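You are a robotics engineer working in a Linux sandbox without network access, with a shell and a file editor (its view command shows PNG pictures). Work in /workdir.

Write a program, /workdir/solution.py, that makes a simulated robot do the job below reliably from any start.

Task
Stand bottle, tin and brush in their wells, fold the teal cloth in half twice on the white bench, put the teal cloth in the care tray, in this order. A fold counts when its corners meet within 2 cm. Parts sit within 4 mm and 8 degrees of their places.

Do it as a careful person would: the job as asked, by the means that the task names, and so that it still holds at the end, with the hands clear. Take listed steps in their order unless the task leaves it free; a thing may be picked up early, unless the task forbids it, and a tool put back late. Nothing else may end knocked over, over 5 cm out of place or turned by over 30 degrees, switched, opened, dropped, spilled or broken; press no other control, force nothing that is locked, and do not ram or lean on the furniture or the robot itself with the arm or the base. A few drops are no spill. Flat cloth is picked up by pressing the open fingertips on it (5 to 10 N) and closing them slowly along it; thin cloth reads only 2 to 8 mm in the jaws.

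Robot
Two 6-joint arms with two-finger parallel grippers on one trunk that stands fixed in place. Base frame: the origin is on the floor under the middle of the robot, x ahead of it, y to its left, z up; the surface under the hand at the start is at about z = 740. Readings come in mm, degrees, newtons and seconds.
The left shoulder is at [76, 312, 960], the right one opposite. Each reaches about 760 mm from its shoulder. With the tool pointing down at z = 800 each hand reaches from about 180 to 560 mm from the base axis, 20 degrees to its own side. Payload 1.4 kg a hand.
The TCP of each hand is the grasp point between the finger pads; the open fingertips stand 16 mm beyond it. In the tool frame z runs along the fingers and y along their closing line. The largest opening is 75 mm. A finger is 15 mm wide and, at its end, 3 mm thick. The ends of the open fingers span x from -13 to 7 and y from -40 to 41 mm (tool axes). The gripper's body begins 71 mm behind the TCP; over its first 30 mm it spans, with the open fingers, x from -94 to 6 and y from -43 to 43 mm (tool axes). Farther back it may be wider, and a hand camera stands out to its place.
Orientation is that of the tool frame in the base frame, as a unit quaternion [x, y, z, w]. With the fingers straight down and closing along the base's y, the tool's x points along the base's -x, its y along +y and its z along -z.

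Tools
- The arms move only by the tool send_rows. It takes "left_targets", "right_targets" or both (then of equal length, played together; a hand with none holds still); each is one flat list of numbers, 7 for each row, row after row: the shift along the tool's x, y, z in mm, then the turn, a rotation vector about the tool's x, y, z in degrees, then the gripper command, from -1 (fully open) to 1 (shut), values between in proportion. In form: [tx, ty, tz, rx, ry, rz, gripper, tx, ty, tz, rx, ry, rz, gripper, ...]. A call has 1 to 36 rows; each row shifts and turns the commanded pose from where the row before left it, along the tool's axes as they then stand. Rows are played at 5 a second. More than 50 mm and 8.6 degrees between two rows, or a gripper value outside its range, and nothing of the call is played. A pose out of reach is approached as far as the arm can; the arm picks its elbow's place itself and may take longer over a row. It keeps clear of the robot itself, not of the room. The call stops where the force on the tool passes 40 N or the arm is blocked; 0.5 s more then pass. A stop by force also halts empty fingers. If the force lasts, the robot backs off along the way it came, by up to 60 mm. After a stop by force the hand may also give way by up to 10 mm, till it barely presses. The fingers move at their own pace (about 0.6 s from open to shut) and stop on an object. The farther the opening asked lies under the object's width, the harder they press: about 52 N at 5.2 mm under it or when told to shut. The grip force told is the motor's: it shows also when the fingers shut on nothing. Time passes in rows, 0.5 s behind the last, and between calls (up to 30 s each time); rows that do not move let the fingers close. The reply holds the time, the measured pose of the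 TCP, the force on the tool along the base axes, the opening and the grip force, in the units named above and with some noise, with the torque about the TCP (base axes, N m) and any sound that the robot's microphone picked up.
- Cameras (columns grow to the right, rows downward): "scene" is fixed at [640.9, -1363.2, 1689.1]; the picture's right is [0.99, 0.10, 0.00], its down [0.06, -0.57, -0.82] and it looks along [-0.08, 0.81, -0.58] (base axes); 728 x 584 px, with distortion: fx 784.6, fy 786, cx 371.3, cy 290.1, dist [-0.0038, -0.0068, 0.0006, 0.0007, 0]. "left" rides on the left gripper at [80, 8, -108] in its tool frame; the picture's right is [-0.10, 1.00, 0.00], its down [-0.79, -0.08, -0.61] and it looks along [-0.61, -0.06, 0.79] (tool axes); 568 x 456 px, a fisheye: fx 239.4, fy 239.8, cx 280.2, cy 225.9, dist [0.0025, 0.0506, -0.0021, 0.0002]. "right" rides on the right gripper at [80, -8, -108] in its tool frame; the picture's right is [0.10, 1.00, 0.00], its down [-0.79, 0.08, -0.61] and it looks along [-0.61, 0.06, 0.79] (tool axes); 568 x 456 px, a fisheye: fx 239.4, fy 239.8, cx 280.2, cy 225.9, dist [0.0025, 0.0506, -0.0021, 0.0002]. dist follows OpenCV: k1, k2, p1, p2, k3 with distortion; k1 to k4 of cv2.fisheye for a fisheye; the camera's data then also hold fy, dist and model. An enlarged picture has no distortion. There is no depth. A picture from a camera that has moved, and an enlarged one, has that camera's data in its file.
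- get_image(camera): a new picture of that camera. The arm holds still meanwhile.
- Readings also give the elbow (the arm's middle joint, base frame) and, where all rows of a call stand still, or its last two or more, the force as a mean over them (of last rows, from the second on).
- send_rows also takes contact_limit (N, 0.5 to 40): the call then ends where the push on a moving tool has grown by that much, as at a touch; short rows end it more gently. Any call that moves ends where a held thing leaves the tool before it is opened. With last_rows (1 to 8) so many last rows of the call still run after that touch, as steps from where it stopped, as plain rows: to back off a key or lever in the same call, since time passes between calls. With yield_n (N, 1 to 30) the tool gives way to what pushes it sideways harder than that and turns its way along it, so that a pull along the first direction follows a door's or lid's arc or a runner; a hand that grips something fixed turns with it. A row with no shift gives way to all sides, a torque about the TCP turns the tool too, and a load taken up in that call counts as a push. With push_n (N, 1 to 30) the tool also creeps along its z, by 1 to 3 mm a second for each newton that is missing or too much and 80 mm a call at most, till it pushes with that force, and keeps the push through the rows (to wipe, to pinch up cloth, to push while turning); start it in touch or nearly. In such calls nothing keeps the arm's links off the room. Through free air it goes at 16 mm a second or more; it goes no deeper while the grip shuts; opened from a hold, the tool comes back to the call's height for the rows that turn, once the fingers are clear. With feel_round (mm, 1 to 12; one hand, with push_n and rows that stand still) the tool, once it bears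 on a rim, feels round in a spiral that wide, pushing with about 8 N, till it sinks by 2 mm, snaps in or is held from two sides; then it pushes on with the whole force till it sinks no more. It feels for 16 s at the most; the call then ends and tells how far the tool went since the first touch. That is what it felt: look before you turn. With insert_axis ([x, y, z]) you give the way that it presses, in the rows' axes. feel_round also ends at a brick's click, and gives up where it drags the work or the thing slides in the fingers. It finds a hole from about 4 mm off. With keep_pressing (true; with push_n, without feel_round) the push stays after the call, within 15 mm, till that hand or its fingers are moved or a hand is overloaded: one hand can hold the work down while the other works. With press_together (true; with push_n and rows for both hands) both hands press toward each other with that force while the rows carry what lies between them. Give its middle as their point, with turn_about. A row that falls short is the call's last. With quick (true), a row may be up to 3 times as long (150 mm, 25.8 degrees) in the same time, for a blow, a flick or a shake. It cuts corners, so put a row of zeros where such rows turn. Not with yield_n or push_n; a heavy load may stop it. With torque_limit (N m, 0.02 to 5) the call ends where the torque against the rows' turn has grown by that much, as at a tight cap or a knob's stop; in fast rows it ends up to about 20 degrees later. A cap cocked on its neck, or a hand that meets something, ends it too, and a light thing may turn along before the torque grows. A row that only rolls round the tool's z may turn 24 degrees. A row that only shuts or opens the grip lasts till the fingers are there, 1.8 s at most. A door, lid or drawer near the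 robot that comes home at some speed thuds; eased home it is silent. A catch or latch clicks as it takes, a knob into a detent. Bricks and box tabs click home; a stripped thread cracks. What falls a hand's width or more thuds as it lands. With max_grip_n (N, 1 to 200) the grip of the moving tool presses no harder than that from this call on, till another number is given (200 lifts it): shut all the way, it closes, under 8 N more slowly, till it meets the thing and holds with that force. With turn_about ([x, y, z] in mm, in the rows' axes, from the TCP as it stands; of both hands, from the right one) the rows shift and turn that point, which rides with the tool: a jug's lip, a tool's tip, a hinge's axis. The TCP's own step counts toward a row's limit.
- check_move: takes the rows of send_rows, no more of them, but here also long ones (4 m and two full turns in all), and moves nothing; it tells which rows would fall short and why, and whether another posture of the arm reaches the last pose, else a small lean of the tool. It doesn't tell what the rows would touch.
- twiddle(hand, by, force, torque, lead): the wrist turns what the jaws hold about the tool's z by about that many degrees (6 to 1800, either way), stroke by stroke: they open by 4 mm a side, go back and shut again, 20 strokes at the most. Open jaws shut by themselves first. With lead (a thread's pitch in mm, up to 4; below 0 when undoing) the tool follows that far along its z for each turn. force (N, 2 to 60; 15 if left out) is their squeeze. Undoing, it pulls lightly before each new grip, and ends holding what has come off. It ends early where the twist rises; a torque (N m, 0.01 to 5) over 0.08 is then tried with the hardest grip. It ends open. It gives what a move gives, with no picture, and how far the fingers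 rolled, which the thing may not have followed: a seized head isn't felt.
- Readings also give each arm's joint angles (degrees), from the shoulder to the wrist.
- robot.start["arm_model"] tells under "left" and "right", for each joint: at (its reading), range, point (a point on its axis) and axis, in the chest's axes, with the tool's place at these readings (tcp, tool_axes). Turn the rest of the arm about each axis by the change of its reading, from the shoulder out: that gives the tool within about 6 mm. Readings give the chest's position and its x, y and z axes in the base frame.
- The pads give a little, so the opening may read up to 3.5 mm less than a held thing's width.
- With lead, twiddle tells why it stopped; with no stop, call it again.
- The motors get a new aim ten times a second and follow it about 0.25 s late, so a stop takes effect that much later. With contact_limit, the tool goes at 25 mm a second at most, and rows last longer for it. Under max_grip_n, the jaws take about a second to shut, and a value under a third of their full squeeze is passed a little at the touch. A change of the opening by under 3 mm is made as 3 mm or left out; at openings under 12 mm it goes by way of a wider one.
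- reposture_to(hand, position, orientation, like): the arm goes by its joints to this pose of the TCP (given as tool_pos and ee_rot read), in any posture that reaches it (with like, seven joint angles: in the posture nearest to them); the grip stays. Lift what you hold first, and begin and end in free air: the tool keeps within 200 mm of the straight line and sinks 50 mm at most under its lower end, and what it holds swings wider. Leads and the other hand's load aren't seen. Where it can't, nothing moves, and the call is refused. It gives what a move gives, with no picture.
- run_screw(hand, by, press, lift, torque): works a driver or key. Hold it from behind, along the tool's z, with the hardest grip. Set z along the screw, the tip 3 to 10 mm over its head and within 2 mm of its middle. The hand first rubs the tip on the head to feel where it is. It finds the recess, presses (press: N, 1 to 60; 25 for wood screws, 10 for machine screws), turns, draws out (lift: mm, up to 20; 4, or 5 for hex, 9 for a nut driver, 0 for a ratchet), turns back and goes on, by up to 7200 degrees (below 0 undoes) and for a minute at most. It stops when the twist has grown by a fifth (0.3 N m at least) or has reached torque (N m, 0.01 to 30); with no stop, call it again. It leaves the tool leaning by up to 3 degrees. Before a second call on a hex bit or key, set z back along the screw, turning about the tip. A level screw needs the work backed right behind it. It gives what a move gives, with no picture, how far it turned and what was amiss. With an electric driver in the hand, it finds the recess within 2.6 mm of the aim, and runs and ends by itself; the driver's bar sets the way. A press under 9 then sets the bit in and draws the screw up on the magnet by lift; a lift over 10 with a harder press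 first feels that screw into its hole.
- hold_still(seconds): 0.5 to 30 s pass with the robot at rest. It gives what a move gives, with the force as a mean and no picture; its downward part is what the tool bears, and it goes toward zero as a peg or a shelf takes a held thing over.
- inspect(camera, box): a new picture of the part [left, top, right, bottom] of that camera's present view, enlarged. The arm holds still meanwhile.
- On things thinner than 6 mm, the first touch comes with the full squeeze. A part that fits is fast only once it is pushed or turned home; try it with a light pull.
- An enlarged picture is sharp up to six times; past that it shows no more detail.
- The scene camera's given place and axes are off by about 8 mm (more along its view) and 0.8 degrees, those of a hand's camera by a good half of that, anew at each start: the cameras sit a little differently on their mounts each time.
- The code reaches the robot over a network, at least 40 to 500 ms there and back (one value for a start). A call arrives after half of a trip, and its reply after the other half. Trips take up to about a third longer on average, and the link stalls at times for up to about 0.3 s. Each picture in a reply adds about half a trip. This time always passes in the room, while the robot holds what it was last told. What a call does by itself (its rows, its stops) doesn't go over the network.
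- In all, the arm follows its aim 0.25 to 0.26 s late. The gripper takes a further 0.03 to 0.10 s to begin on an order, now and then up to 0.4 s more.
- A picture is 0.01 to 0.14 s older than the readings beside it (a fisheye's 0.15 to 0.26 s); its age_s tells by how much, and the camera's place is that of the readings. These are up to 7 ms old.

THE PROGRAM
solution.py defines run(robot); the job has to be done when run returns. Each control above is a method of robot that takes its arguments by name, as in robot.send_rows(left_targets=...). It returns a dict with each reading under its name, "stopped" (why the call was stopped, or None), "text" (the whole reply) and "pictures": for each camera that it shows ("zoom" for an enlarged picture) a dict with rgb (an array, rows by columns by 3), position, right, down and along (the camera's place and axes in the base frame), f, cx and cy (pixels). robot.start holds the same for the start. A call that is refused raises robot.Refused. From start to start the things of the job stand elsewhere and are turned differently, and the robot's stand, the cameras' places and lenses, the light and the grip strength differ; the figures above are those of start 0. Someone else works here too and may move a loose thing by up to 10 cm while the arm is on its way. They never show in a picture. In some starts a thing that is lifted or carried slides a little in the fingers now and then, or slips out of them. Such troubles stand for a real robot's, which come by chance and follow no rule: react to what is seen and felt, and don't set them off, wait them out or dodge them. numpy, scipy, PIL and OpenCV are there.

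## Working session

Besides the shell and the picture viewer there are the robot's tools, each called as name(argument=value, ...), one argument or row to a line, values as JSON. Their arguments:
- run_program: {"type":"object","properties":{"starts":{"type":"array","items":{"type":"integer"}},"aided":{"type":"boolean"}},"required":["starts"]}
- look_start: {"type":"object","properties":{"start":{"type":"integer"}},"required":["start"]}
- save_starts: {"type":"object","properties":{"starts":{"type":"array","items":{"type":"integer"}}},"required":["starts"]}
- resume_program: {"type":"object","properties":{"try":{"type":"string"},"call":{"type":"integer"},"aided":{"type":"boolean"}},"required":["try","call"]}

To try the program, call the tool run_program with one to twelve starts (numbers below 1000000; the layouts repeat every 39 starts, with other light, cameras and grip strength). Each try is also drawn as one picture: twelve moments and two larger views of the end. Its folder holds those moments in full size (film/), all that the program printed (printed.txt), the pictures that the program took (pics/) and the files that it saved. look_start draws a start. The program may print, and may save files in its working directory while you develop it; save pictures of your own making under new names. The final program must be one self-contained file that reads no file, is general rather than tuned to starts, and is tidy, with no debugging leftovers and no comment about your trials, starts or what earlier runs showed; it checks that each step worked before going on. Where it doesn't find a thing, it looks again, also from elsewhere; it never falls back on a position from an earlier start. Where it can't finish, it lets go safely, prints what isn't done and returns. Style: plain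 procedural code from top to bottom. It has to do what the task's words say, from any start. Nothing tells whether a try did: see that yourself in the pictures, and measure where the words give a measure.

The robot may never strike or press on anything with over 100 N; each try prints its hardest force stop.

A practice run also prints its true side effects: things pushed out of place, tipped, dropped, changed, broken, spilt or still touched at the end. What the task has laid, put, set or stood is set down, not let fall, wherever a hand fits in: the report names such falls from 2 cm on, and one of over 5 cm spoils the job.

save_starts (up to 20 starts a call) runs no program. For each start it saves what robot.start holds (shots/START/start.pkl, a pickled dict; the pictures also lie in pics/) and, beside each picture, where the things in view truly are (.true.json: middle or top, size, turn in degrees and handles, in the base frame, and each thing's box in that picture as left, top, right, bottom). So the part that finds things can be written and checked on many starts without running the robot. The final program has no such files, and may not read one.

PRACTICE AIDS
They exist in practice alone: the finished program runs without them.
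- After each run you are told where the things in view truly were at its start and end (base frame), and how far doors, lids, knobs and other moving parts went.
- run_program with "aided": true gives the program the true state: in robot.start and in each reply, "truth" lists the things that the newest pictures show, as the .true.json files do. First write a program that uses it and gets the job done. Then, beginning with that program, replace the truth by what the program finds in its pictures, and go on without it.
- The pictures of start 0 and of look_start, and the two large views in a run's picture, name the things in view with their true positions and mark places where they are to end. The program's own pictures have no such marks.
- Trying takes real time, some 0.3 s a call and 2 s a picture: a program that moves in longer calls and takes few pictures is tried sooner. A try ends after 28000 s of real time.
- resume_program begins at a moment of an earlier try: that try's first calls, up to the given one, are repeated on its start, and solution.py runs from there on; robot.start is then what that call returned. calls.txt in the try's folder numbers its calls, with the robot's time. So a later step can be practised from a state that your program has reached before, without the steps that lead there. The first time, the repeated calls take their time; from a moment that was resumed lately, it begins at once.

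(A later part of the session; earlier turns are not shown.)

resume_program(
  try="056_start87",
  call=115,
  aided=true,
)

```text
start 87: the program ran to its end; ended at 206 s after 18 calls; force stops 0; side effects: none; picture: runs/066_start87/film.png
truly, at the start (base frame, mm): polish bottle middle [583.0, 402.0, 797.0], turned 16.0 degrees; wax tin middle [348.0, 379.0, 756.0], turned -12.0 degrees; upholstery brush middle [430.0, 552.0, 758.0], turned 23.0 degrees; teal cloth middle [472.0, 139.0, 741.0], its own corners [[297.0, 318.0, 741.0], [297.0, -25.0, 741.0], [638.0, -33.0, 741.0], [639.0, 311.0, 741.0]], 100% lying open; white bench top [595.0, 135.0, 740.0], turned -90.0 degrees; care tray top [411.0, -175.0, 744.0], turned -90.0 degrees; care tray middle [445.0, -175.0, 752.0], turned -90.0 degrees
truly, at the end (base frame, mm): polish bottle middle [583.0, 402.0, 797.0], turned 16.0 degrees; wax tin middle [348.0, 379.0, 756.0], turned -12.0 degrees; upholstery brush middle [430.0, 552.0, 758.0], turned 23.0 degrees; teal cloth middle [394.0, 238.0, 746.0], its own corners [[468.0, 321.0, 741.0], [455.0, 309.0, 744.0], [477.0, 317.0, 749.0], [460.0, 323.0, 741.0]], 27% lying open; white bench top [595.0, 135.0, 740.0], turned -90.0 degrees; care tray top [411.0, -175.0, 744.0], turned -90.0 degrees; care tray middle [445.0, -175.0, 752.0], turned -90.0 degrees
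before c3 [459, 324, 741] [[7,-3,1],[-12,-1,2],[3,-10,23]] max 27
after c3 [460, 323, 741] [[8,-2,0],[-5,-14,3],[17,-6,8]] max 24
```

resume_program(
  try="056_start61",
  call=103,
  aided=true,
)

```text
start 61: the program ran to its end; ended at 201 s after 18 calls; force stops 0; side effects: none; picture: runs/067_start61/film.png
truly, at the start (base frame, mm): polish bottle middle [565.0, 404.0, 797.0], turned 11.0 degrees; wax tin middle [473.0, 426.0, 756.0], turned -64.0 degrees; upholstery brush middle [325.0, 354.0, 758.0], turned -99.0 degrees; teal cloth middle [490.0, 110.0, 741.0], its own corners [[335.0, 307.0, 741.0], [298.0, -35.0, 741.0], [636.0, -79.0, 741.0], [674.0, 262.0, 741.0]], 100% lying open; white bench top [545.0, 85.0, 740.0], turned -90.0 degrees; care tray top [361.0, -225.0, 744.0], turned -90.0 degrees; care tray middle [395.0, -225.0, 752.0], turned -90.0 degrees
truly, at the end (base frame, mm): polish bottle middle [565.0, 404.0, 797.0], turned 11.0 degrees; wax tin middle [473.0, 426.0, 756.0], turned -64.0 degrees; upholstery brush middle [325.0, 354.0, 758.0], turned -99.0 degrees; teal cloth middle [401.0, 186.0, 746.0], its own corners [[479.0, 269.0, 742.0], [475.0, 274.0, 743.0], [477.0, 265.0, 757.0], [471.0, 272.0, 741.0]], 26% lying open; white bench top [545.0, 85.0, 740.0], turned -90.0 degrees; care tray top [361.0, -225.0, 744.0], turned -90.0 degrees; care tray middle [395.0, -225.0, 752.0], turned -90.0 degrees
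before c3 [466, 275, 741] [[7,-2,0],[-12,0,3],[1,-9,25]] max 27
after c3 [471, 272, 741] [[8,-3,1],[4,2,2],[6,-7,16]] max 18
```

```bash
cd /workdir; wc -l src/*.py; cat dev/mk.sh; cat dev/m20.py; cat dev/v.sh; cat dev/w.sh; cat dev/m41.py
```

```text
   155 src/a_kin.py
   170 src/b_move.py
   176 src/c_see.py
   383 src/d_survey.py
   246 src/e_plan.py
   238 src/e_things.py
   304 src/e_wells.py
   521 src/f_cloth.py
    43 src/g_run.py
   155 src/y_dev.py
  2391 total
#!/bin/bash
# dev build: parts + dev helpers + given main
cd /workdir; cat src/[a-x]_*.py src/y_dev.py "$@" > solution.py; python3 -m py_compile solution.py && wc -l solution.py


job = run


def run(robot):
    try:
        job(robot)
    finally:
        finish_dev()
#!/bin/bash
cd /workdir; echo -e "\n\nVAR = $2" > dev/var.py; dev/mk.sh dev/saved.py dev/var.py dev/f2.py dev/$1.py > /dev/null
#!/bin/bash
cd /workdir; echo -e "\n\nVAR = $2" > dev/var.py; dev/mk.sh dev/saved.py dev/f3.py dev/var.py dev/$1.py > /dev/null


CORNER = {20: (476.7, 264.6), 27: (473.6, 202.9), 113: (462.8, 283.1), 87: (464.0, 321.3), 61: (457.8, 283.3), 109: (467.0, 311.7)}


def run(robot):
    try:
        n = resumed(robot); side = 'left'
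        yaw = angles_of(where(side)[1])[0]; ahead, left = along(yaw), along(yaw + 90)
        corner = at(CORNER[n], BENCH)
        def way(points):
            return {side: [(corner + x * ahead + y * left + h * UP, yaw) for x, y, h in points]}
        dev_rel(robot, 'before', corner, 70)
        y, h, x1 = VAR
        settle(robot, carry(robot, way([(-70, y, 40), (-70, y, h)])), 1.5, 2)
        carry(robot, way([(x1, y, h)]), 7.0)
        log('height', fingertips(side) - corner)
        pat(robot, way([(x1, y, h)]))
        carry(robot, way([(-70, 30, 70)]))
        dev_rel(robot, 'after', corner, 70)
    finally:
        finish_dev()
```

```bash
cd /workdir; cat src/f_cloth.py
```

```text
# ---------------------------------------------------------------- measuring the cloth

def outline_in(cam):
    """The points of the cloth's outline that lie against bare bench, and their inward normals."""
    rim, ok = cloth_rim(cam)
    if len(rim) and 'hand' not in cam:
        for name, pose in S['things'].items():
            ok &= sample(cv2.dilate(covers(cam, name, pose), np.ones((15, 15))), project(cam, rim)) == 0
    return rim[ok], np.cross(UP, rim_tangents(rim))[ok]


def edge_line(outline, guess, inward, half, depth=40.0):
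    """The straight edge across from guess, as a point on it and its inward normal; None where it doesn't show."""
    points, normals = outline
    side = np.cross(inward, UP)
    a, d = (points - guess) @ side, (points - guess) @ inward
    near = (np.abs(a) < half) & (np.abs(d) < depth) & (normals @ inward > 0.85)
    if near.sum() < max(4, half / 5):
        return None
    fit = least_squares(lambda x: np.r_[x[0] + x[1] * a[near] - d[near], 8 * x[1]], [np.median(d[near]), 0.0], loss=robust(near.sum())).x
    return at(guess + fit[0] * inward, CLOTH_LEVEL), unit(inward - fit[1] * side)


def crossing(a, b):
    return at(np.linalg.solve([a[1][:2], b[1][:2]], [a[0] @ a[1], b[0] @ b[1]]), CLOTH_LEVEL)


def corner_near(outline, guess, one, other, half):
    """The corner near guess between the edges that have these inward normals, or None."""
    corner = None
    for half, depth in ((half, 40.0), (11.0, 10.0)):
        lines = [edge_line(outline, guess + b * (half + 1), a, half, depth) for a, b in ((one, other), (other, one))]
        if None in lines:
            break
        corner = guess = crossing(*lines)
    return corner


def spot_cloth(robot, rank):
    """Takes the hands out of the way and looks at the cloth. Gives the enlarged picture, or None."""
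    park(robot, SIDES, patch(S['corners'].mean(0), 200), rank)
    rim = cloth_rim(picture(robot, 'scene'))[0]
    return zoom_on(robot, 'scene', rim, 25.0) if len(rim) > 100 else None


def measure_cloth(cam):
    """Finds the corners (near left, near right, far right, far left) of the cloth as it lies. Gives how many of its sides show."""
    rim, outline = cloth_rim(cam)[0], outline_in(cam)
    yaw = wrap(cv2.minAreaRect(rim[:, :2].astype(np.float32))[2], 90)
    lines, corners, shown = [], [], 0
    for inward in (along(yaw + a) for a in (0, 90, 180, 270)):
        side = np.cross(inward, UP)
        guess = inward * np.percentile(rim @ inward, 3) + side * (np.min(rim @ side) + np.ptp(rim @ side) / 2)
        line = edge_line(outline, guess, inward, np.ptp(rim @ side) / 2 - 15, 25.0)
        lines.append(line or (guess, inward))
        shown += line is not None
    for a, b in zip(lines[-1:] + lines, lines):
        fine = (corner_near(outline, crossing(a, b), a[1], b[1], half) for half in (25.0, 55.0))
        corners.append(next((corner for corner in fine if corner is not None), crossing(a, b)))
    S['corners'], S['cloth_view'] = np.array(corners), cam
    log_cloth('measured', 4 - shown, cam)  #DEV
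    return shown


def cloth_axes():
    """The directions of the cloth's sides: away from the robot, and to the left."""
    c = S['corners']
    yaw = heading(c[2] + c[3] - c[0] - c[1] + np.cross(c[0] + c[3] - c[1] - c[2], UP))
    return along(yaw), along(yaw + 90)


def count_folds(robot):
    """How often the cloth on the bench is folded in half, by its size; None where that fits none of its shapes in any view."""
    for rank in (0, 0, 1, 2, 3):
        cam = spot_cloth(robot, rank)
        shown = measure_cloth(cam) if cam else 0
        for folds, (shape, least) in enumerate((([1, 1], 3), ([1, 0.5], 3), ([0.5, 0.5], 2))):
            excess = side_lengths(S['corners']) - CLOTH_SIDE * np.tile(shape, 2)
            if shown >= least and excess.min() > -30 and np.sort(excess)[2] < 30 and excess.max() < 60:
                return folds
    return None


def ruffles():
    """The points well inside the folded cloth at which a loose flap showed when it was measured."""
    cam, grid = S['cloth_view'], level_grid(S['corners'].mean(0), (130, 130), 1.0)
    uv = project(cam, grid)
    inside = cv2.erode(sample(cloth_mask(cam).astype(np.uint8), uv) * in_view(cam, uv), np.ones((41, 41))) > 0
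    light = np.log(cv2.GaussianBlur(sample(colours(cam)[..., 1], uv), (0, 0), 1.0) + 0.02)
    return grid[inside & (norm(np.stack(np.gradient(light), -1)) > 0.03)]


def bench_edge():
    """How far ahead the bench begins, by the scene camera's last view."""
    cam, nearest = S['scene_view'], min(S['tray'][0] - TRAY_HALF[0], S['corners'][:, 0].min())
    steps = np.arange(nearest - 130, nearest + 12, 2.0)
    grid = np.stack(np.meshgrid(steps, S['tray'][1] + np.arange(-200, 560, 20.0), [BENCH]), -1)[:, :, 0]
    rise = np.median(gaussian_filter1d(sample(colours(cam).mean(2), project(cam, grid)), 1.5, axis=1, order=1), axis=0)
    return steps[np.argmax(rise)] if rise.max() > 0.025 else nearest


# ---------------------------------------------------------------- handling the cloth

def squeeze(side):
    return S['last'][side + '_grasp_force']


def plies(side):
    """About how many layers of cloth the jaws hold."""
    return width(side) / (1.5 - 0.009 * squeeze(side))


def fingertips(side):
    p, R = where(side)
    return p + R @ [-1.0, 0.0, 16.0]


def tips_at(point, yaw, pitch=0.0, tilt=0.0):
    """The hand's pose with the middle of its fingertips over point and their lowest corners on its level."""
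    R = tool(yaw, pitch, tilt)
    return point - R @ [-1.0, 0.0, 16.0] + 6.5 * abs(np.sin(np.radians(pitch))) * UP, R


def pitch_for(side, point, yaw, tilt=0.0, wish=0.0):
    """The pitch nearest to wish with which the fingertips reach a point, else the one that comes nearest to it."""
    best = -np.inf, 0
    for pitch in sorted(range(-20, 47, 2), key=lambda a: abs(a - wish)):
        pose = tips_at(point, yaw, pitch, tilt)
        room = room_at(side, pose)
        best = max(best, (min(room, joints_for(side, *reading_for(side, pose))[0][2] - 43) if room > 0 else room - 50, pitch))
        if best[0] >= 3:
            break
    return best[1]


def reach_to(side, point, yaw, tilt=0.0, wish=0.0):
    """The hand's pose with the lowest corners of its fingers at point, pitched as its reach asks."""
    pitch = pitch_for(side, point + 4 * along(yaw), yaw, tilt, wish)
    return tips_at(point + np.clip(2.0 * pitch, -7.0, 6.5) * np.cos(np.radians(pitch)) * along(yaw), yaw, pitch, tilt)


def angles_of(R):
    """Yaw, tilt and pitch of a hand with these axes."""
    yaw = wrap(heading(R[:, 1]) - 90)
    return yaw, np.degrees(np.arcsin(R[2, 1])), np.degrees(np.arcsin(R[:, 2] @ along(yaw)))


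def carry(robot, tracks, step=16.0, opening=None):
    """Takes the fingertips through their points, each with a yaw and perhaps a tilt and a pitch, which gives way to what their reach asks."""
    rows = {}
    for s in tracks:
        p, R = true_pose(s, S['aim'][s])
        yaw, tilt, pitch = angles_of(R)
        rows[s] = [np.r_[p - tips_at(np.zeros(3), yaw, pitch, tilt)[0], yaw, tilt, pitch]]
    for there in zip(*tracks.values()):
        there = {s: np.r_[(*point, 0.0, 0.0)][:6] for s, point in zip(tracks, there)}
        n = int(max(max(norm((there[s] - rows[s][-1])[:3]) / step, norm((there[s] - rows[s][-1])[3:5]) / 4) for s in tracks)) + 1
        for s in tracks:
            rows[s] += list(np.linspace(rows[s][-1], there[s], n + 1)[1:])
    goals = {}
    for s in tracks:
        need = np.array([rows[s][0][5]] + [pitch_for(s, row[:3], *row[3:]) for row in rows[s][1:]])
        ease = 3.0 * np.abs(np.subtract.outer(*[np.arange(len(need))] * 2))
        pitches = np.maximum(need - ease, 0).max(1) + np.minimum(need + ease, 0).min(1)
        goals[s] = [tips_at(row[:3], row[3], pitch, row[4]) for row, pitch in zip(rows[s][1:], pitches[1:])]
    move(robot, goals, step=45.0, turn=8.0, opening=opening)
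    return {s: poses[-1] for s, poses in goals.items()}


def press(robot, poses, opening, push):
    """Brings the fingertips down on the cloth."""
    set_grip(robot, poses, opening)
    above = {s: raised(pose, 4) for s, pose in poses.items()}
    move(robot, above, step=15)
    settle(robot, above, 0.7, 3)
    wait(robot, poses, 7, push_n=push)


def lift_off(robot, sides, by):
    """Raises hands that have pressed on something."""
    low = {s: reading(s)[0][2] for s in sides}
    for rise in (24, 12, 12, 12, 12):
        down = {s: rise * UP for s in sides if reading(s)[0][2] < low[s] + 6}
        if down:
            nudge(robot, down, step=8)
    take_up(sides)
    return carry(robot, {s: [(at(fingertips(s), BENCH + by), *angles_of(where(s)[1]))] for s in sides})


def pinch(robot, edges, opening, push, tilt, lead):
    """Presses the fingertips down astride the cloth's edge and closes them along it, the inner one staying where it pins the layers.

    Edges gives for each hand a point of the edge, its inward normal and the hand's yaw. Gives where the fingertips came down."""
    poses = {s: reach_to(s, p + inward * (opening / 2 - 4), yaw, tilt * np.sign(along(yaw + 90) @ inward)) for s, (p, inward, yaw) in edges.items()}
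    press(robot, poses, opening, push)
    spots = {s: fingertips(s) for s in edges}
    log('pressed', [(np.round(where(s)[0] - poses[s][0], 1), np.round(vec_of(poses[s][1].T @ where(s)[1]), 1)) for s in edges])  #DEV
    steps = [*np.linspace(opening, 12, int((opening - 12) / 3.3) + 1)[1:], 0.0]
    play(robot, {s: [(S['aim'][s][0] + inward * ((opening - max(w, 3)) / 2 + lead * k / len(steps)), S['aim'][s][1], grip_for(w))
                     for k, w in enumerate(steps, 1)] for s, (_, inward, _) in edges.items()}, push_n=push)
    for _ in range(2):
        if any(width(s) > 10.5 for s in edges):
            set_grip(robot, edges, 0, 1, push_n=push)
    log('PINCH', [(width(s), squeeze(s), round(plies(s), 1)) for s in edges], [round((fingertips(s) - e[0]) @ e[1], 1) for s, e in edges.items()])  #DEV
    return spots


def pat(robot, tracks):
    """Takes the fingertips through their points and presses the cloth flat under the last ones."""
    poses = carry(robot, tracks)
    press(robot, {s: raised(pose, BENCH + 3 - tracks[s][-1][0][2]) for s, pose in poses.items()}, 24, 8)
    lift_off(robot, list(tracks), 55)


def lies_still(robot):
    """Whether the scene camera sees no cloth outside the place where it was measured."""
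    before = np.r_[cloth_rim(S['cloth_view'])[0], S['corners']]
    hull = cv2.convexHull(before[:, :2].astype(np.float32))
    depths = np.array([cv2.pointPolygonTest(hull, tuple(p[:2]), True) for p in outline_in(zoom_on(robot, 'scene', before, 60.0))[0]])
    log('STILL', len(depths), np.sum(depths < -3), np.sum(depths < -7))  #DEV
    return np.sum(depths < -7) < 25


def outline_round(robot, side, point):
    """The cloth's outline as a hand's camera sees it round a point, also where a sheen makes the cloth pale."""
    cam = picture(robot, side)
    return max((outline_in({**cam, 'teal': teal}) for teal in (TEAL, 0.15)), key=lambda outline: np.sum(norm(outline[0] - point) < 50))


def edge_point(robot, side, point, inward):
    """The point of the cloth's edge that a hand's camera sees across from point, else point itself."""
    line = edge_line(outline_round(robot, side, point), point, inward, 20.0)
    log('edge', line and line[0] - point)  #DEV
    return line[0] if line else point


def hover(robot, edges, opening):
    """Takes the hands to a little over the edges that they are to pinch. Gives whether they got there and the cloth still lies as measured."""
    set_grip(robot, edges, 75)
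    poses = {s: reach_to(s, p + inward * (opening / 2 - 4) + 45 * UP, yaw) for s, (p, inward, yaw) in edges.items()}
    if go_to(robot, poses) and go_to(robot, poses):
        return False
    wait(robot, edges)
    return lies_still(robot)


def take_edges(robot, edges, opening, push, lead, least):
    """Pinches the edges, again where a hand has no more than least layers or has jammed. Gives where each took hold, or None."""
    sides, spots = list(edges), {}
    for tilt in (1.5, 2.3, 0.7):
        spots.update(pinch(robot, edges, opening, push, tilt, lead))
        edges = {s: edge for s, edge in edges.items() if not least < plies(s) < 7.5}
        if not edges:
            return spots
        set_grip(robot, edges, 30, push_n=2)
        lift_off(robot, edges, 45)
        set_grip(robot, edges, 75)
        edges = {s: (p + inward * min((edge_point(robot, s, p, inward) - p) @ inward, 0), inward, yaw) for s, (p, inward, yaw) in edges.items()}
    set_grip(robot, sides, 75)
    lift_off(robot, sides, 60)
    return None


def slide(robot, points, shift):
    """Presses on the cloth at the first of these points that is in easy reach, and slides it."""
    options = [(s, point) for point in points for s in SIDES]
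    side, point = min(options, key=lambda o: max(10, *(abs(pitch_for(o[0], o[1] + d, 0)) for d in (0, shift))))
    pitch = max(pitch_for(side, point + d, 0) for d in (0, shift))
    pose = tips_at(point, 0, pitch)
    go_to(robot, {side: reach_to(side, point + 45 * UP, 0)})
    press(robot, {side: pose}, 50, 5)
    goal = where(side)[0] + shift
    for _ in range(3):
        if (goal - where(side)[0]) @ unit(shift) > 10:
            nudge(robot, {side: at(goal - where(side)[0], 0)}, step=12, push_n=5)
    lift_off(robot, [side], 60)


def lay_ready(robot):
    """Slides the open cloth clear of the tray and the bench's edge, to where both hands reach it. Gives whether it still lies open."""
    for _ in range(3):
        c, edge = S['corners'], bench_edge()
        S['work'] = np.array([max(470, edge + 178), max(130, S['tray'][1] + TRAY_HALF[1] + 232), BENCH])
        shift = np.array([max(max(255, edge + 25) - c[:2, 0].min(), 0), S['work'][1] - c[:, 1].mean(), 0])
        log('work', edge, S['work'], 'shift', shift)  #DEV
        if shift[0] < 10 and abs(shift[1]) < 25:
            break
        points = [c.mean(0) + unit(shift) * lead + [-back, 0, 0] for lead in (125, 90, 50, 0) for back in (0, 25, 50)]
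        slide(robot, points, shift + 3 * unit(shift))
        S['corners'] = c + shift
        if count_folds(robot) != 0:
            return False
    return True


def first_fold(robot):
    """Lays the near corners on the far ones with both hands."""
    opening, inset = 40.0, 10.0
    if not lay_ready(robot):
        return
    ahead, left = cloth_axes()

    def edges_at(corners):
        return {s: (corner - SIGN[s] * inset * left, ahead, heading(ahead) - 90 * SIGN[s]) for s, corner in zip(SIDES, corners)}
    if not hover(robot, edges_at(S['corners']), opening):
        return
    corners = [corner_near(outline_round(robot, s, corner), corner, ahead, -SIGN[s] * left, 22.0) for s, corner in zip(SIDES, S['corners'])]
    corners = [afar if near is None else near for near, afar in zip(corners, S['corners'])]
    log('corners', np.array(corners) - S['corners'][:2])  #DEV
    if not take_edges(robot, edges_at(corners), opening, 9, 1.5, 1.5):
        return
    half = norm(fingertips('left') - fingertips('right')) / 2 - 0.25
    aside = (fingertips('left') + fingertips('right') - sum(corners)) @ left / 2 - 4
    log('aside', aside, half)  #DEV
    lift_off(robot, SIDES, 30)
    start = (fingertips('left') + fingertips('right')) / 2
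    end = S['work'] + [-250, 0, 120]
    end[0] = min(end[0], start[0] - 10) if start[0] > 235 else end[0]
    carry(robot, {s: [(p + [0, SIGN[s] * half, 0], -90 * SIGN[s]) for p in (at((start + end) / 2, BENCH + 80), end)] for s in SIDES})
    dev_grips(robot, SIDES)  #DEV
    far = {s: at(end + [255, SIGN[s] * CLOTH_SIDE / 2, 0], CLOTH_LEVEL) for s in SIDES}
    outline = outline_in(zoom_on(robot, 'scene', np.array(list(far.values())), 100.0))
    seen = {s: corner_near(outline, far[s], along(180), along(-90 * SIGN[s]), 35.0) for s in SIDES}
    log_cloth('dragged', seen)  #DEV
    shifts = [seen[s] - far[s] for s in SIDES if seen[s] is not None] or [np.zeros(3)]
    far = {s: far[s] + shifts[0] if seen[s] is None else seen[s] for s in SIDES}
    S['corners'] = np.array([far['left'] - [170, 0, 0], far['right'] - [170, 0, 0], far['right'], far['left']])

    # The pinched corners trail the fingers by a tail, which is the shorter the more cloth lies spread ahead of them.
    spread = {s: (far[s] - fingertips(s))[0] - 250 if seen[s] is not None else 0.0 for s in SIDES}
    tails = {s: tail - np.clip(spread[s] - 3, 0, 20) for s, tail in zip(SIDES, (34.0, 29.0))}
    log('tails', tails)  #DEV

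    def way(points, trailing=True):
        left = unit(far['left'] - far['right'])
        ahead, middle = np.cross(left, UP), at(far['left'] + far['right'], 2 * BENCH) / 2
        middle = middle + DEV.get('bias', 0) * left  #DEV
        return {s: [(middle + (a - trailing * tails[s]) * ahead + (aside + SIGN[s] * half) * left + h * UP, heading(ahead) - 90 * SIGN[s])
                    for a, h in points] for s in SIDES}
    carry(robot, way([(-155, 130), (-92, 94), (-38, 46)]))
    for s in SIDES:
        seen = corner_near(outline_in(picture(robot, s)), far[s], along(180), along(-90 * SIGN[s]), 18.0)
        log('far corner', s, None if seen is None else seen - far[s])  #DEV
        far[s] = seen if seen is not None and norm(seen - far[s]) < 25 else far[s]
    log_cloth('near the end', far)  #DEV
    settle(robot, carry(robot, way([(-8, 16), (0, 8.5)])), 1.5, 2)
    log('release', [fingertips(s) for s in SIDES], [width(s) for s in SIDES])  #DEV
    set_grip(robot, SIDES, 24)

    # The fingers stroke the tails out and press the creases of the pinch flat.
    carry(robot, way([(2, 10), (2, 32)], False), 6.0)
    log_cloth('stroked')  #DEV
    pat(robot, way([(-21, 32)], False))
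    dev_grips(robot, SIDES)  #DEV


def lifts_all(robot, side, point, inward, yaw):
    """Lifts a pinched edge, and lays it back if a layer stays behind. Gives whether all came along."""
    tips = at(fingertips(side), BENCH)
    lift_off(robot, [side], 45)
    carry(robot, {side: [(tips + 30 * inward + 60 * UP, yaw)]})
    rim = cloth_rim(close_up(robot, 'scene', around(point + 40 * inward + 20 * UP, 100)))[0] - point
    behind = rim[np.abs(rim @ np.cross(inward, UP)) < 15] @ inward
    log('LIFT', round(np.min(behind, initial=99)), round(plies(side), 1))  #DEV
    if np.min(behind, initial=99) > 30:
        return True
    carry(robot, {side: [(tips + 5 * inward + 35 * UP, yaw), (tips - 4 * inward + 9 * UP, yaw)]})
    set_grip(robot, [side], 24)
    carry(robot, {side: [(at(point, BENCH + height) - 12 * inward, yaw) for height in (9, 55)]}, 6.0)
    return False


def second_fold(robot):
    """Lays the right end of the folded cloth on its left end."""
    side, across, opening = 'left', 82.0, 46.0
    ahead, left = cloth_axes()
    yaw, c = heading(ahead), S['corners']
    point = c[2] - across * ahead
    if not hover(robot, {side: (point, left, yaw)}, opening):
        return
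    point = edge_point(robot, side, point, left)
    spots = take_edges(robot, {side: (point, left, yaw)}, opening, 10, 10.0, 3.7)
    if not spots or not lifts_all(robot, side, point, left, yaw):
        return
    across = (c[2] - spots[side]) @ ahead
    drag = max(c[3][1] - max(185, S['tray'][1] + TRAY_HALF[1] + 390), 10)
    end = at(c[3] - across * ahead - drag * left, BENCH)
    carry(robot, {side: [(end + y * left + h * UP, yaw) for y, h in ((-280, 55), (-260, 70), (-190, 80))]})

    # The hand's camera tells where the left end has been drawn to.
    cam, corner = picture(robot, side), end + across * ahead
    seen, line = corner_near(outline_in(cam), corner, -ahead, -left, 30.0), edge_line(outline_in(cam), end, -left, 70.0)
    log_cloth('dragged2', seen, line, corner)  #DEV
    if seen is not None and line is not None:
        corner, left = on_level(cam, project(cam, seen), BENCH + 9) - 3.5 * ahead, -line[1]
        ahead = np.cross(left, UP)
    log('SCENE', corner, across)  #DEV
    end, yaw = at(corner - across * ahead, BENCH), heading(ahead)
    S['corners'] = c + at(end - 86 * left - c.mean(0), 0)

    # A quick, steep landing keeps the loose corners spread; it is aimed short and low by what the arm trails.
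    def way(points):
        return {side: [(end + x * ahead + y * left + h * UP, yaw) for x, y, h in points]}
    p, R = carry(robot, way([(0, -119, 68), (-2, -58, 47), (-3, -39, 16), (-3, -36.5, 5)]), 20.0)[side]
    log('landed', fingertips(side) - end)  #DEV
    settle(robot, {side: (p + 3 * ahead + 2 * left + 7 * UP, R)}, 1.5, 2)
    log('release', fingertips(side), width(side))  #DEV
    snap(robot, end - 86 * left, 130)  #DEV
    set_grip(robot, [side], 24)
    carry(robot, way([(0, -19, 14), (0, -4, 15), (0, 11, 17), (0, 11, 50)]), 6.0)
    snap(robot, end - 86 * left, 130)  #DEV
    log_cloth('stroked2')  #DEV
    pat(robot, way([(across - 23, -20, 40)]))
    dev_top(robot, side, end - 60 * left, yaw)  #DEV


def smooth(robot):
    """Strokes out a corner that the second fold has left turned over. Gives whether the cloth then lies folded twice."""
    side = 'left'
    for low in (17, 14, 12):
        rough, c = ruffles(), S['corners']
        log('RUFFLES', len(rough))  #DEV
        if len(rough) < 450:
            break
        ahead, left = cloth_axes()
        near = (c[3] - rough.mean(0)) @ ahead > 55
        corner, inward, yaw = at(c[0 if near else 3], BENCH), ahead if near else -ahead, heading(ahead)
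        way = [corner + a * inward - b * left + h * UP for a, b, h in ((163 - 4 * low, 120, low), (89 - 2 * low, 65, low), (25, 20, 27), (15, -5, 33))]
        set_grip(robot, [side], 14)
        go_to(robot, {side: reach_to(side, at(way[0], BENCH + 70), yaw)})
        settle(robot, carry(robot, {side: [(way[0], yaw)]}), 1.5, 2)
        carry(robot, {side: [(p, yaw) for p in way[1:]]}, 7.0)
        carry(robot, {side: [(at(way[-1], BENCH + 70), yaw)]})
        if count_folds(robot) != 2:
            return False
    return True


def stow_way(start):
    """The fingertips' points and tilts from start over the tray's wall and along the middle of the cloth's place."""
    wall = TRAY_HALF[1]
    aside, run = (start - in_tray(S['tray'], [-34, wall, 0])) @ rotv([0, 0, S['tray'][2]])[:, :2]
    way = [(0.9, wall + run - 15, 20, 55), (0.4, wall + run - 65, 40, 45), (0, wall + 0.3 * run, 50, 45), (0, wall + 10, 59, 45),
           (0, 40, 59, 45), (0, -20, 54, 45), (0, -64, 44, 45), (0, -64, 17, 45)]
    return [(in_tray(S['tray'], [-34 + share * aside, across, height]), tilt) for share, across, height, tilt in way]


def scoop(robot, side, point, yaw, inward, opening=30.0):
    """Slides the lower finger of the tilted hand under a crease and shuts the jaws on all its layers."""
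    R = tool(yaw, 0, 62)
    pose = at(point, BENCH) - 14 * inward - R @ [-1.0, -opening / 2 - 3.5, 16.0], R
    set_grip(robot, [side], opening)
    move(robot, {side: [raised(pose, 40), raised(pose, 6)]})
    settle(robot, {side: raised(pose, 4)}, 0.7, 3)
    nudge(robot, {side: -9 * UP}, step=3)
    nudge(robot, {side: 36 * inward}, step=4)
    p, R = S['aim'][side]
    play(robot, {side: [(p - R[:, 1] * (opening - max(w, 6)) / 2, R, grip_for(w)) for w in (25, 20, 15, 11, 0, 0)]})
    take_up([side])
    log('PINCH', [(width(side), squeeze(side), round(plies(side), 1))], [round((fingertips(side) - point) @ inward, 1)])  #DEV


def stow_cloth(robot):
    """Draws the folded cloth by its last crease over the tray's wall into the tray."""
    side = 'right'
    if not find_tray(robot):
        return
    crease = (S['corners'][1:3].mean(0) - at(S['tray'], BENCH)) @ along(S['tray'][2] + 90)
    if crease < TRAY_HALF[1]:
        point = at(S['corners'][1:3].mean(0), TRAY_FLOOR + 10) + 30 * along(S['tray'][2] + 90)
        return slide(robot, [point], in_tray(S['tray'], [-34, -62, 14]) - point)
    if not smooth(robot):
        return
    ahead, left = cloth_axes()
    yaw, turn, c = heading(ahead), S['tray'][2], S['corners']
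    point = (c[1] + c[2]) / 2

    def merit(skew):
        gap, room = way_gap(side, [tips_at(p, turn - skew, 0, tilt) for p, tilt in [(point + 14 * UP, 62)] + stow_way(point + 20 * left)], 8)
        return min(gap - 14, room - 12, 0) - 0.01 * skew
    skew = max(range(0, 36, 5), key=merit)
    log('STOW pitch', skew, merit(skew), point)  #DEV
    if not hover(robot, {side: (point, left, yaw)}, 30.0):
        return
    scoop(robot, side, edge_point(robot, side, point, left), yaw - skew, left)
    if plies(side) > 2.5:
        carry(robot, {side: [(p, turn - skew, tilt) for p, tilt in stow_way(fingertips(side))]}, 14.0)
    snap(robot, at(S['tray'], BENCH), 160)  #DEV
    set_grip(robot, [side], 24)
    out = fingertips(side) - 22 * along(turn + 90) + 16 * UP
    carry(robot, {side: [(out, turn - skew, 40), (at(out, BENCH + 90) - 10 * along(turn + 90), turn - skew, 20)]})
    S['corners'] = S['corners'] + in_tray(S['tray'], [-34, 0, 0]) - at(c.mean(0), BENCH)


def lies_in_tray(robot):
    """Whether the folded cloth lies inside the walls of its place in the tray."""
    for rank in range(2):
        cam = spot_cloth(robot, rank)
        if cam is not None:
            rim = (on_level(cam, project(cam, cloth_rim(cam)[0]), BENCH + 12) - in_tray(S['tray'], [-34, 0, 0])) @ rotv([0, 0, S['tray'][2]])
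            log_cloth('end', cam)  #DEV
            log('INTRAY', rim.min(0)[:2], rim.max(0)[:2], round(wrap(cv2.minAreaRect(rim[:, :2].astype(np.float32))[2], 90)))  #DEV
            if np.abs(rim[:, :2] - [0, 7]).max() < 122 and np.abs(rim[:, 0]).max() < 116 and np.ptp(rim[:, :2], axis=0).min() > 140:
                return True
    return False


def fold_and_stow(robot):
    """Folds the cloth twice and lays it in the tray, measuring it after each step. Gives how many of these steps are done."""
    steps, attempts, done = (first_fold, second_fold, stow_cloth), [0, 0, 0], 0
    folds = count_folds(robot)
    while folds is not None and attempts[folds] < 3:
        done = folds
        steps[folds](robot)
        attempts[folds] += 1
        if folds == 2 and lies_in_tray(robot):
            return 3
        folds = count_folds(robot)
    return done
```

```bash
cd /workdir; cat src/a_kin.py src/b_move.py src/g_run.py
```

```text
"""Stows bottle, tin and brush in their wells, folds the cloth twice and lays it in the tray.

Lengths are in mm and angles in degrees. A pose is a pair (place, axes). Poses are planned where they
truly are; a model of each arm's errors, fitted from its camera's pictures, turns them into readings.
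"""
import cv2
import numpy as np
from scipy.ndimage import gaussian_filter1d
from scipy.optimize import least_squares
from scipy.spatial import cKDTree
from scipy.spatial.transform import Rotation as Rot

SIDES = ('left', 'right')
SIGN = {'left': 1.0, 'right': -1.0}
UP = np.array([0.0, 0.0, 1.0])
BENCH = 740.0
S = {}


# ---------------------------------------------------------------- geometry and arms

def rotv(v):
    return cv2.Rodrigues(np.radians(np.asarray(v, float)))[0]


def vec_of(R):
    return Rot.from_matrix(R).as_rotvec(degrees=True)


def norm(v):
    return np.linalg.norm(v, axis=-1)


def unit(v):
    return np.asarray(v, float) / np.maximum(norm(v), 1e-9)[..., None]


def wrap(a, period=360.0):
    return (a + period / 2) % period - period / 2


def heading(v):
    return np.degrees(np.arctan2(v[1], v[0]))


def along(a):
    return np.array([np.cos(np.radians(a)), np.sin(np.radians(a)), 0.0])


def at(p, z):
    return np.array([p[0], p[1], z], float)


def tool(yaw, pitch=0.0, roll=0.0):
    """Axes of a hand that points down with its back toward yaw, its tips swung that way by pitch and leftward by roll."""
    return rotv([0, 0, yaw]) @ rotv([roll, 0, 0]) @ rotv([0, -pitch, 0]) @ np.diag([-1.0, 1.0, -1.0])


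def arm_base(side):
    return np.array([60.0, 300.0 * SIGN[side], 960.0])


def joints_for(side, p, R):
    """Joint angles that put the TCP at p with axes R, and their least distance from a limit."""
    z = R[:, 2]
    w = p - 166.4 * z - 44.0 * R[:, 0] - arm_base(side)
    psi = heading(w)
    out, across = along(psi), along(psi + 90)
    pitch = np.arctan2(z @ out, -z[2])
    swing = np.degrees(np.arcsin(np.clip(z @ across, -1, 1)))
    r = w @ out - 74.05 * np.sin(pitch) - 20.0
    h = w[2] + 74.05 * np.cos(pitch)
    c = (r * r + h * h - 264.0 ** 2 - 252.2 ** 2) / (2 * 264.0 * 252.2)
    bend = np.arccos(np.clip(c, -1, 1))
    lean = np.degrees(np.arctan2(r, h) - np.arctan2(252.2 * np.sin(bend), 264.0 + 252.2 * np.cos(bend)))
    elbow = np.degrees(bend) + 13.77
    wrist = 180 - np.degrees(pitch) - lean - elbow
    x0 = -(out * np.cos(pitch) + UP * np.sin(pitch))
    spin = np.degrees(np.arctan2(-x0 @ R[:, 1], x0 @ R[:, 0]))
    s = SIGN[side]
    stretch = (np.degrees(bend) - 12) / 2 - 100 * max(c - 1, 0)
    room = min(118 - lean, lean + 88, 175 - elbow, stretch, 88 - abs(wrist), 88 - abs(swing), 118 - abs(spin), 130 - abs(psi))
    return np.array([-s * psi, lean, elbow, wrist, 90 + s * swing, -s * spin]), room


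def links(side, q):
    """Places of shoulder, elbow, wrist and the hand's pivot at these joint angles."""
    out = along(-SIGN[side] * q[0])
    a = np.radians([q[1], q[1] + q[2] - 13.77, q[1] + q[2] + q[3]])
    steps = np.array([264.0, 252.2, 74.05])[:, None] * (np.sin(a)[:, None] * out + np.cos(a)[:, None] * UP)
    return arm_base(side) + 20 * out + np.vstack([np.zeros(3), np.cumsum(steps, 0)])


def pose_for(side, q):
    s = SIGN[side]
    R = tool(-s * q[0], 180 - q[1] - q[2] - q[3]) @ rotv([-s * (q[4] - 90), 0, 0]) @ rotv([0, 0, -s * q[5]])
    return links(side, q)[3] + 166.4 * R[:, 2] + 44.0 * R[:, 0], R


# The errors of an arm: shift of its base (3), offsets of its joints (6), sag of its wrist (1),
# shift and turn of its camera on the mount (6). ERROR_SPREAD is what to expect of each.
ERROR_SPREAD = np.array([15, 8, 5, 1, 0.8, 0.8, 3, 2, 2.5, 0.5, 4, 4, 4, 0.4, 0.4, 0.4])


def joint_errors(q, errors):
    d = errors[3:9].copy()
    d[3] += (0.4 + errors[9]) * np.sin(np.radians(q[1] + q[2] + q[3]))
    return d


def true_pose(side, pose, errors=None):
    """Where the hand is when it reads this pose."""
    errors = S['errors'][side] if errors is None else errors
    q = joints_for(side, *pose)[0]
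    p0, R0 = pose_for(side, q)
    p1, R1 = pose_for(side, q + joint_errors(q, errors))
    return pose[0] + p1 - p0 + errors[:3], R1 @ R0.T @ pose[1]


def reading_for(side, pose):
    """What the hand reads when it is at this pose."""
    errors = S['errors'][side]
    p = pose[0] - errors[:3]
    q = joints_for(side, p, pose[1])[0]
    p0, R0 = pose_for(side, q)
    p1, R1 = pose_for(side, q - joint_errors(q, errors))
    return p + p1 - p0, R1 @ R0.T @ pose[1]


# Outermost points of fingers, gripper body and camera in the tool frame.
HULL = np.array([[x, y, z] for x, half, z in ((6, 41, 16), (-9, 41, 16), (7, 64, -52), (-62, 64, -52), (-94, 44, -62),
                                              (72, 26, -110), (95, 26, -124)) for y in (-half, half)], float)


def off_body(side, pose):
    """How far a hand that reads this pose keeps off the robot's stand and the arm's base, beyond what the robot allows."""
    points = HULL @ pose[1].T + pose[0]
    d = points[:, ::2] - [150.0, 850.0]
    return min((norm(np.maximum(d, 0)) + np.minimum(d.max(1), 0)).min(), norm((points - arm_base(side))[:, :2]).min() - 55) - 16


def room_at(side, pose):
    """How far the joints stay from their limits, and the hand from the robot, at this pose; below zero it is out of reach."""
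    told = reading_for(side, pose)
    return min(joints_for(side, pose[0] - S['errors'][side][:3], pose[1])[1] + 3, joints_for(side, *told)[1], 3 + off_body(side, told))


def leaned(side, pose, room=4.0, most=60):
    """The pose with the fingertips swung away from the arm's base by no more than its reach asks."""
    across = along(heading(pose[0] - arm_base(side)) + 90)
    for lean in range(0, most + 1, 2):
        R = rotv(-across * lean) @ pose[1]
        if room_at(side, (pose[0], R)) >= room:
            break
    return pose[0], R


# ---------------------------------------------------------------- moving

def note(reply):
    if 'left_tool_pos' in reply:
        S['last'] = reply
    return reply


def reading(side):
    r = S['last']
    return np.array(r[side + '_tool_pos'], float), Rot.from_quat(r[side + '_ee_rot']).as_matrix()


def where(side):
    return true_pose(side, reading(side))


def width(side):
    return S['last'][side + '_gripper_width']


def force(side):
    return np.array(S['last'][side + '_contact_force'], float)


def grip_for(opening):
    return float(np.clip(1 - opening / 37.5, -1, 1))


def begin(robot):
    S.clear()
    note(robot.start)
    S['errors'] = {s: np.zeros(16) for s in SIDES}
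    S['sightings'] = {s: [] for s in SIDES}
    S['tips'] = {s: [] for s in SIDES}
    S['things'], S['seated'], S['missed'] = {}, [], []
    S['aim'] = {s: reading(s) for s in SIDES}
    S['grip'] = {s: grip_for(width(s)) if S['last'][s + '_grasp_force'] < 3 else 1.0 for s in SIDES}


def play(robot, paths, **options):
    """Plays rows (reading's place, axes, grip) on one hand or both. Gives why they ended early, or None."""
    n = max(len(rows) for rows in paths.values())
    paths = {s: rows + rows[-1:] * (n - len(rows)) for s, rows in paths.items()}
    for first in range(0, n, 36):
        targets = {}
        for s, rows in paths.items():
            p, R = S['aim'][s]
            flat = []
            for p1, R1, g in rows[first:first + 36]:
                flat += [*(R.T @ (p1 - p)), *vec_of(R.T @ R1), g]
                p, R = p1, R1
            targets[s + '_targets'] = [round(float(x), 4) for x in flat]
            S['aim'][s], S['grip'][s] = (p, R), g
        why = note(robot.send_rows(**targets, **options))['stopped']
        log_play(paths, options)  #DEV
        if not why and 'push_n' not in options and any(norm(reading(s)[0] - S['aim'][s][0]) > 30 for s in paths):
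            why = 'fell short'
        if why or 'push_n' in options:
            take_up(paths)
        if why:
            return why
    return None


def take_up(sides, share=1.0):
    """Draws what the hands are believed to be told toward what they read."""
    for s in sides:
        (p, R), (p1, R1) = S['aim'][s], reading(s)
        S['aim'][s] = p + share * (p1 - p), R @ rotv(share * vec_of(R.T @ R1))


def row_count(a, b, step, turn):
    return max(norm(b[0] - a[0]) / step, norm(vec_of(a[1].T @ b[1])) / turn)


def swing(side, a, b):
    """The most that a joint of shoulder or elbow turns between two poses."""
    return np.abs(joints_for(side, *b)[0] - joints_for(side, *a)[0])[:3].max()


def straight(a, b, n):
    v = vec_of(a[1].T @ b[1])
    return [(a[0] + (b[0] - a[0]) * k / n, a[1] @ rotv(v * k / n)) for k in range(1, n + 1)]


def by_joints(side, a, b, step, turn):
    qa, qb = joints_for(side, *a)[0], joints_for(side, *b)[0]
    fine = [pose_for(side, qa + (qb - qa) * k / 30) for k in range(31)]
    n = max(1, int(np.ceil(30 * max(row_count(u, v, step, turn) for u, v in zip(fine, fine[1:])))))
    return [pose_for(side, qa + (qb - qa) * k / n) for k in range(1, n + 1)]


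def move(robot, goals, step=25.0, turn=7.0, opening=None, **options):
    """Takes the hands on straight lines through their poses, in step with each other, and evenly to an opening if one is given."""
    goals = {s: [reading_for(s, pose) for pose in (g if isinstance(g, list) else [g])] for s, g in goals.items()}
    here = {s: S['aim'][s] for s in goals}
    paths = {s: [] for s in goals}
    for k in range(max(len(g) for g in goals.values())):
        there = {s: g[min(k, len(g) - 1)] for s, g in goals.items()}
        n = max(1, int(np.ceil(max(max(row_count(here[s], there[s], step, turn), swing(s, here[s], there[s]) / 6) for s in goals))))
        for s in goals:
            paths[s] += [(*pose, S['grip'][s]) for pose in straight(here[s], there[s], n)]
        here = there
    if opening is not None:
        paths = {s: [(p, R, g + (grip_for(opening) - g) * k / len(rows)) for k, (p, R, g) in enumerate(rows, 1)] for s, rows in paths.items()}
    return play(robot, paths, **options)


def travel(robot, goals, step=40.0, turn=8.0):
    """Takes the hands through free air by their joints, never much below the lower end of a leg."""
    paths = {}
    for s, g in goals.items():
        here, paths[s] = S['aim'][s], []
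        for pose in g if isinstance(g, list) else [g]:
            there = reading_for(s, pose)
            floor = min(here[0][2], there[0][2])
            for p, R in by_joints(s, here, there, 0.9 * step, turn)[:-1]:
                for z in np.arange(floor, p[2], -5.0):
                    if joints_for(s, at(p, z), R)[1] > 0:
                        p = at(p, z)
                        break
                paths[s].append((p, R))
            paths[s].append(there)
            here = there
        rows, here = [], S['aim'][s]
        for pose in paths[s]:
            rows += straight(here, pose, max(1, int(np.ceil(row_count(here, pose, 49.0, 8.5)))))
            here = pose
        paths[s] = [(*pose, S['grip'][s]) for pose in rows]
    why = play(robot, paths)
    take_up(goals, 0.3)
    return why


def nudge(robot, shifts, step=10.0, **options):
    """Shifts the hands by so much from what they were last told."""
    n = max(1, int(np.ceil(max(norm(d) for d in shifts.values()) / step)))
    paths = {s: [(S['aim'][s][0] + d * k / n, S['aim'][s][1], S['grip'][s]) for k in range(1, n + 1)] for s, d in shifts.items()}
    return play(robot, paths, **options)


def correct(robot, goals, gain=1.0, step=10.0):
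    """Tells the hands to go as far as they truly are from their poses."""
    paths = {}
    for s, pose in goals.items():
        (p, R), (p1, R1), here = reading_for(s, pose), reading(s), S['aim'][s]
        there = here[0] + gain * (p - p1), rotv(gain * vec_of(R @ R1.T)) @ here[1]
        paths[s] = [(*x, S['grip'][s]) for x in straight(here, there, 1 + int(row_count(here, there, step, 4.0)))]
    return play(robot, paths)


def settle(robot, goals, within=0.8, tries=4):
    """Corrects the hands till they have truly got to their poses."""
    for _ in range(tries):
        off = {s: pose for s, pose in goals.items() if row_count(where(s), pose, within, within) > 1}
        if not off or correct(robot, off, 0.85):
            break


def set_grip(robot, sides, opening, rows=1, **options):
    g = grip_for(opening)
    paths = {s: [(*S['aim'][s], S['grip'][s] + (g - S['grip'][s]) * k / rows) for k in range(1, rows + 1)] for s in sides}
    return play(robot, paths, **options)


def wait(robot, sides, rows=1, **options):
    return play(robot, {s: [(*S['aim'][s], S['grip'][s])] * rows for s in sides}, **options)


# ---------------------------------------------------------------- the job

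STEPS = ['stand the bottle in its well', 'stand the tin in its well', 'stand the brush in its well',
         'fold the cloth in half', 'fold it in half again', 'put it in the tray']


def do_job(robot):
    """Does the steps in their order as far as they work, and strikes those that did from the list."""
    if not get_bearings(robot):
        return
    for name in WELLS:
        find_thing(robot, name)
    for name in WELLS:
        if not stand_in_well(robot, name):
            return
        log('DONE', name, S['last']['t'])  #DEV
        del S['to do'][0]
    log_cloth('surveyed')  #DEV
    del S['to do'][:fold_and_stow(robot)]


def let_go(robot):
    """Lowers whatever the hands still hold till it bears on something, opens them and takes them out of the way."""
    for side in SIDES:
        if squeeze(side) > 15 and width(side) > 0.5:
            take_up([side])
            nudge(robot, {side: min(BENCH + 8 - fingertips(side)[2], -1.0) * UP}, contact_limit=15)
            set_grip(robot, [side], 75, 2)
            move(robot, {side: leaned(side, backed(where(side), 70), 0.0, 12)}, step=12)
    park(robot, SIDES)


def run(robot):
    begin(robot)
    S['to do'] = list(STEPS)
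    try:
        do_job(robot)
    except robot.Refused as refusal:
        print('A call was refused:', refusal)
    let_go(robot)
    print('Not done: ' + '; '.join(S['to do']) if S['to do'] else 'The job is done.')
```

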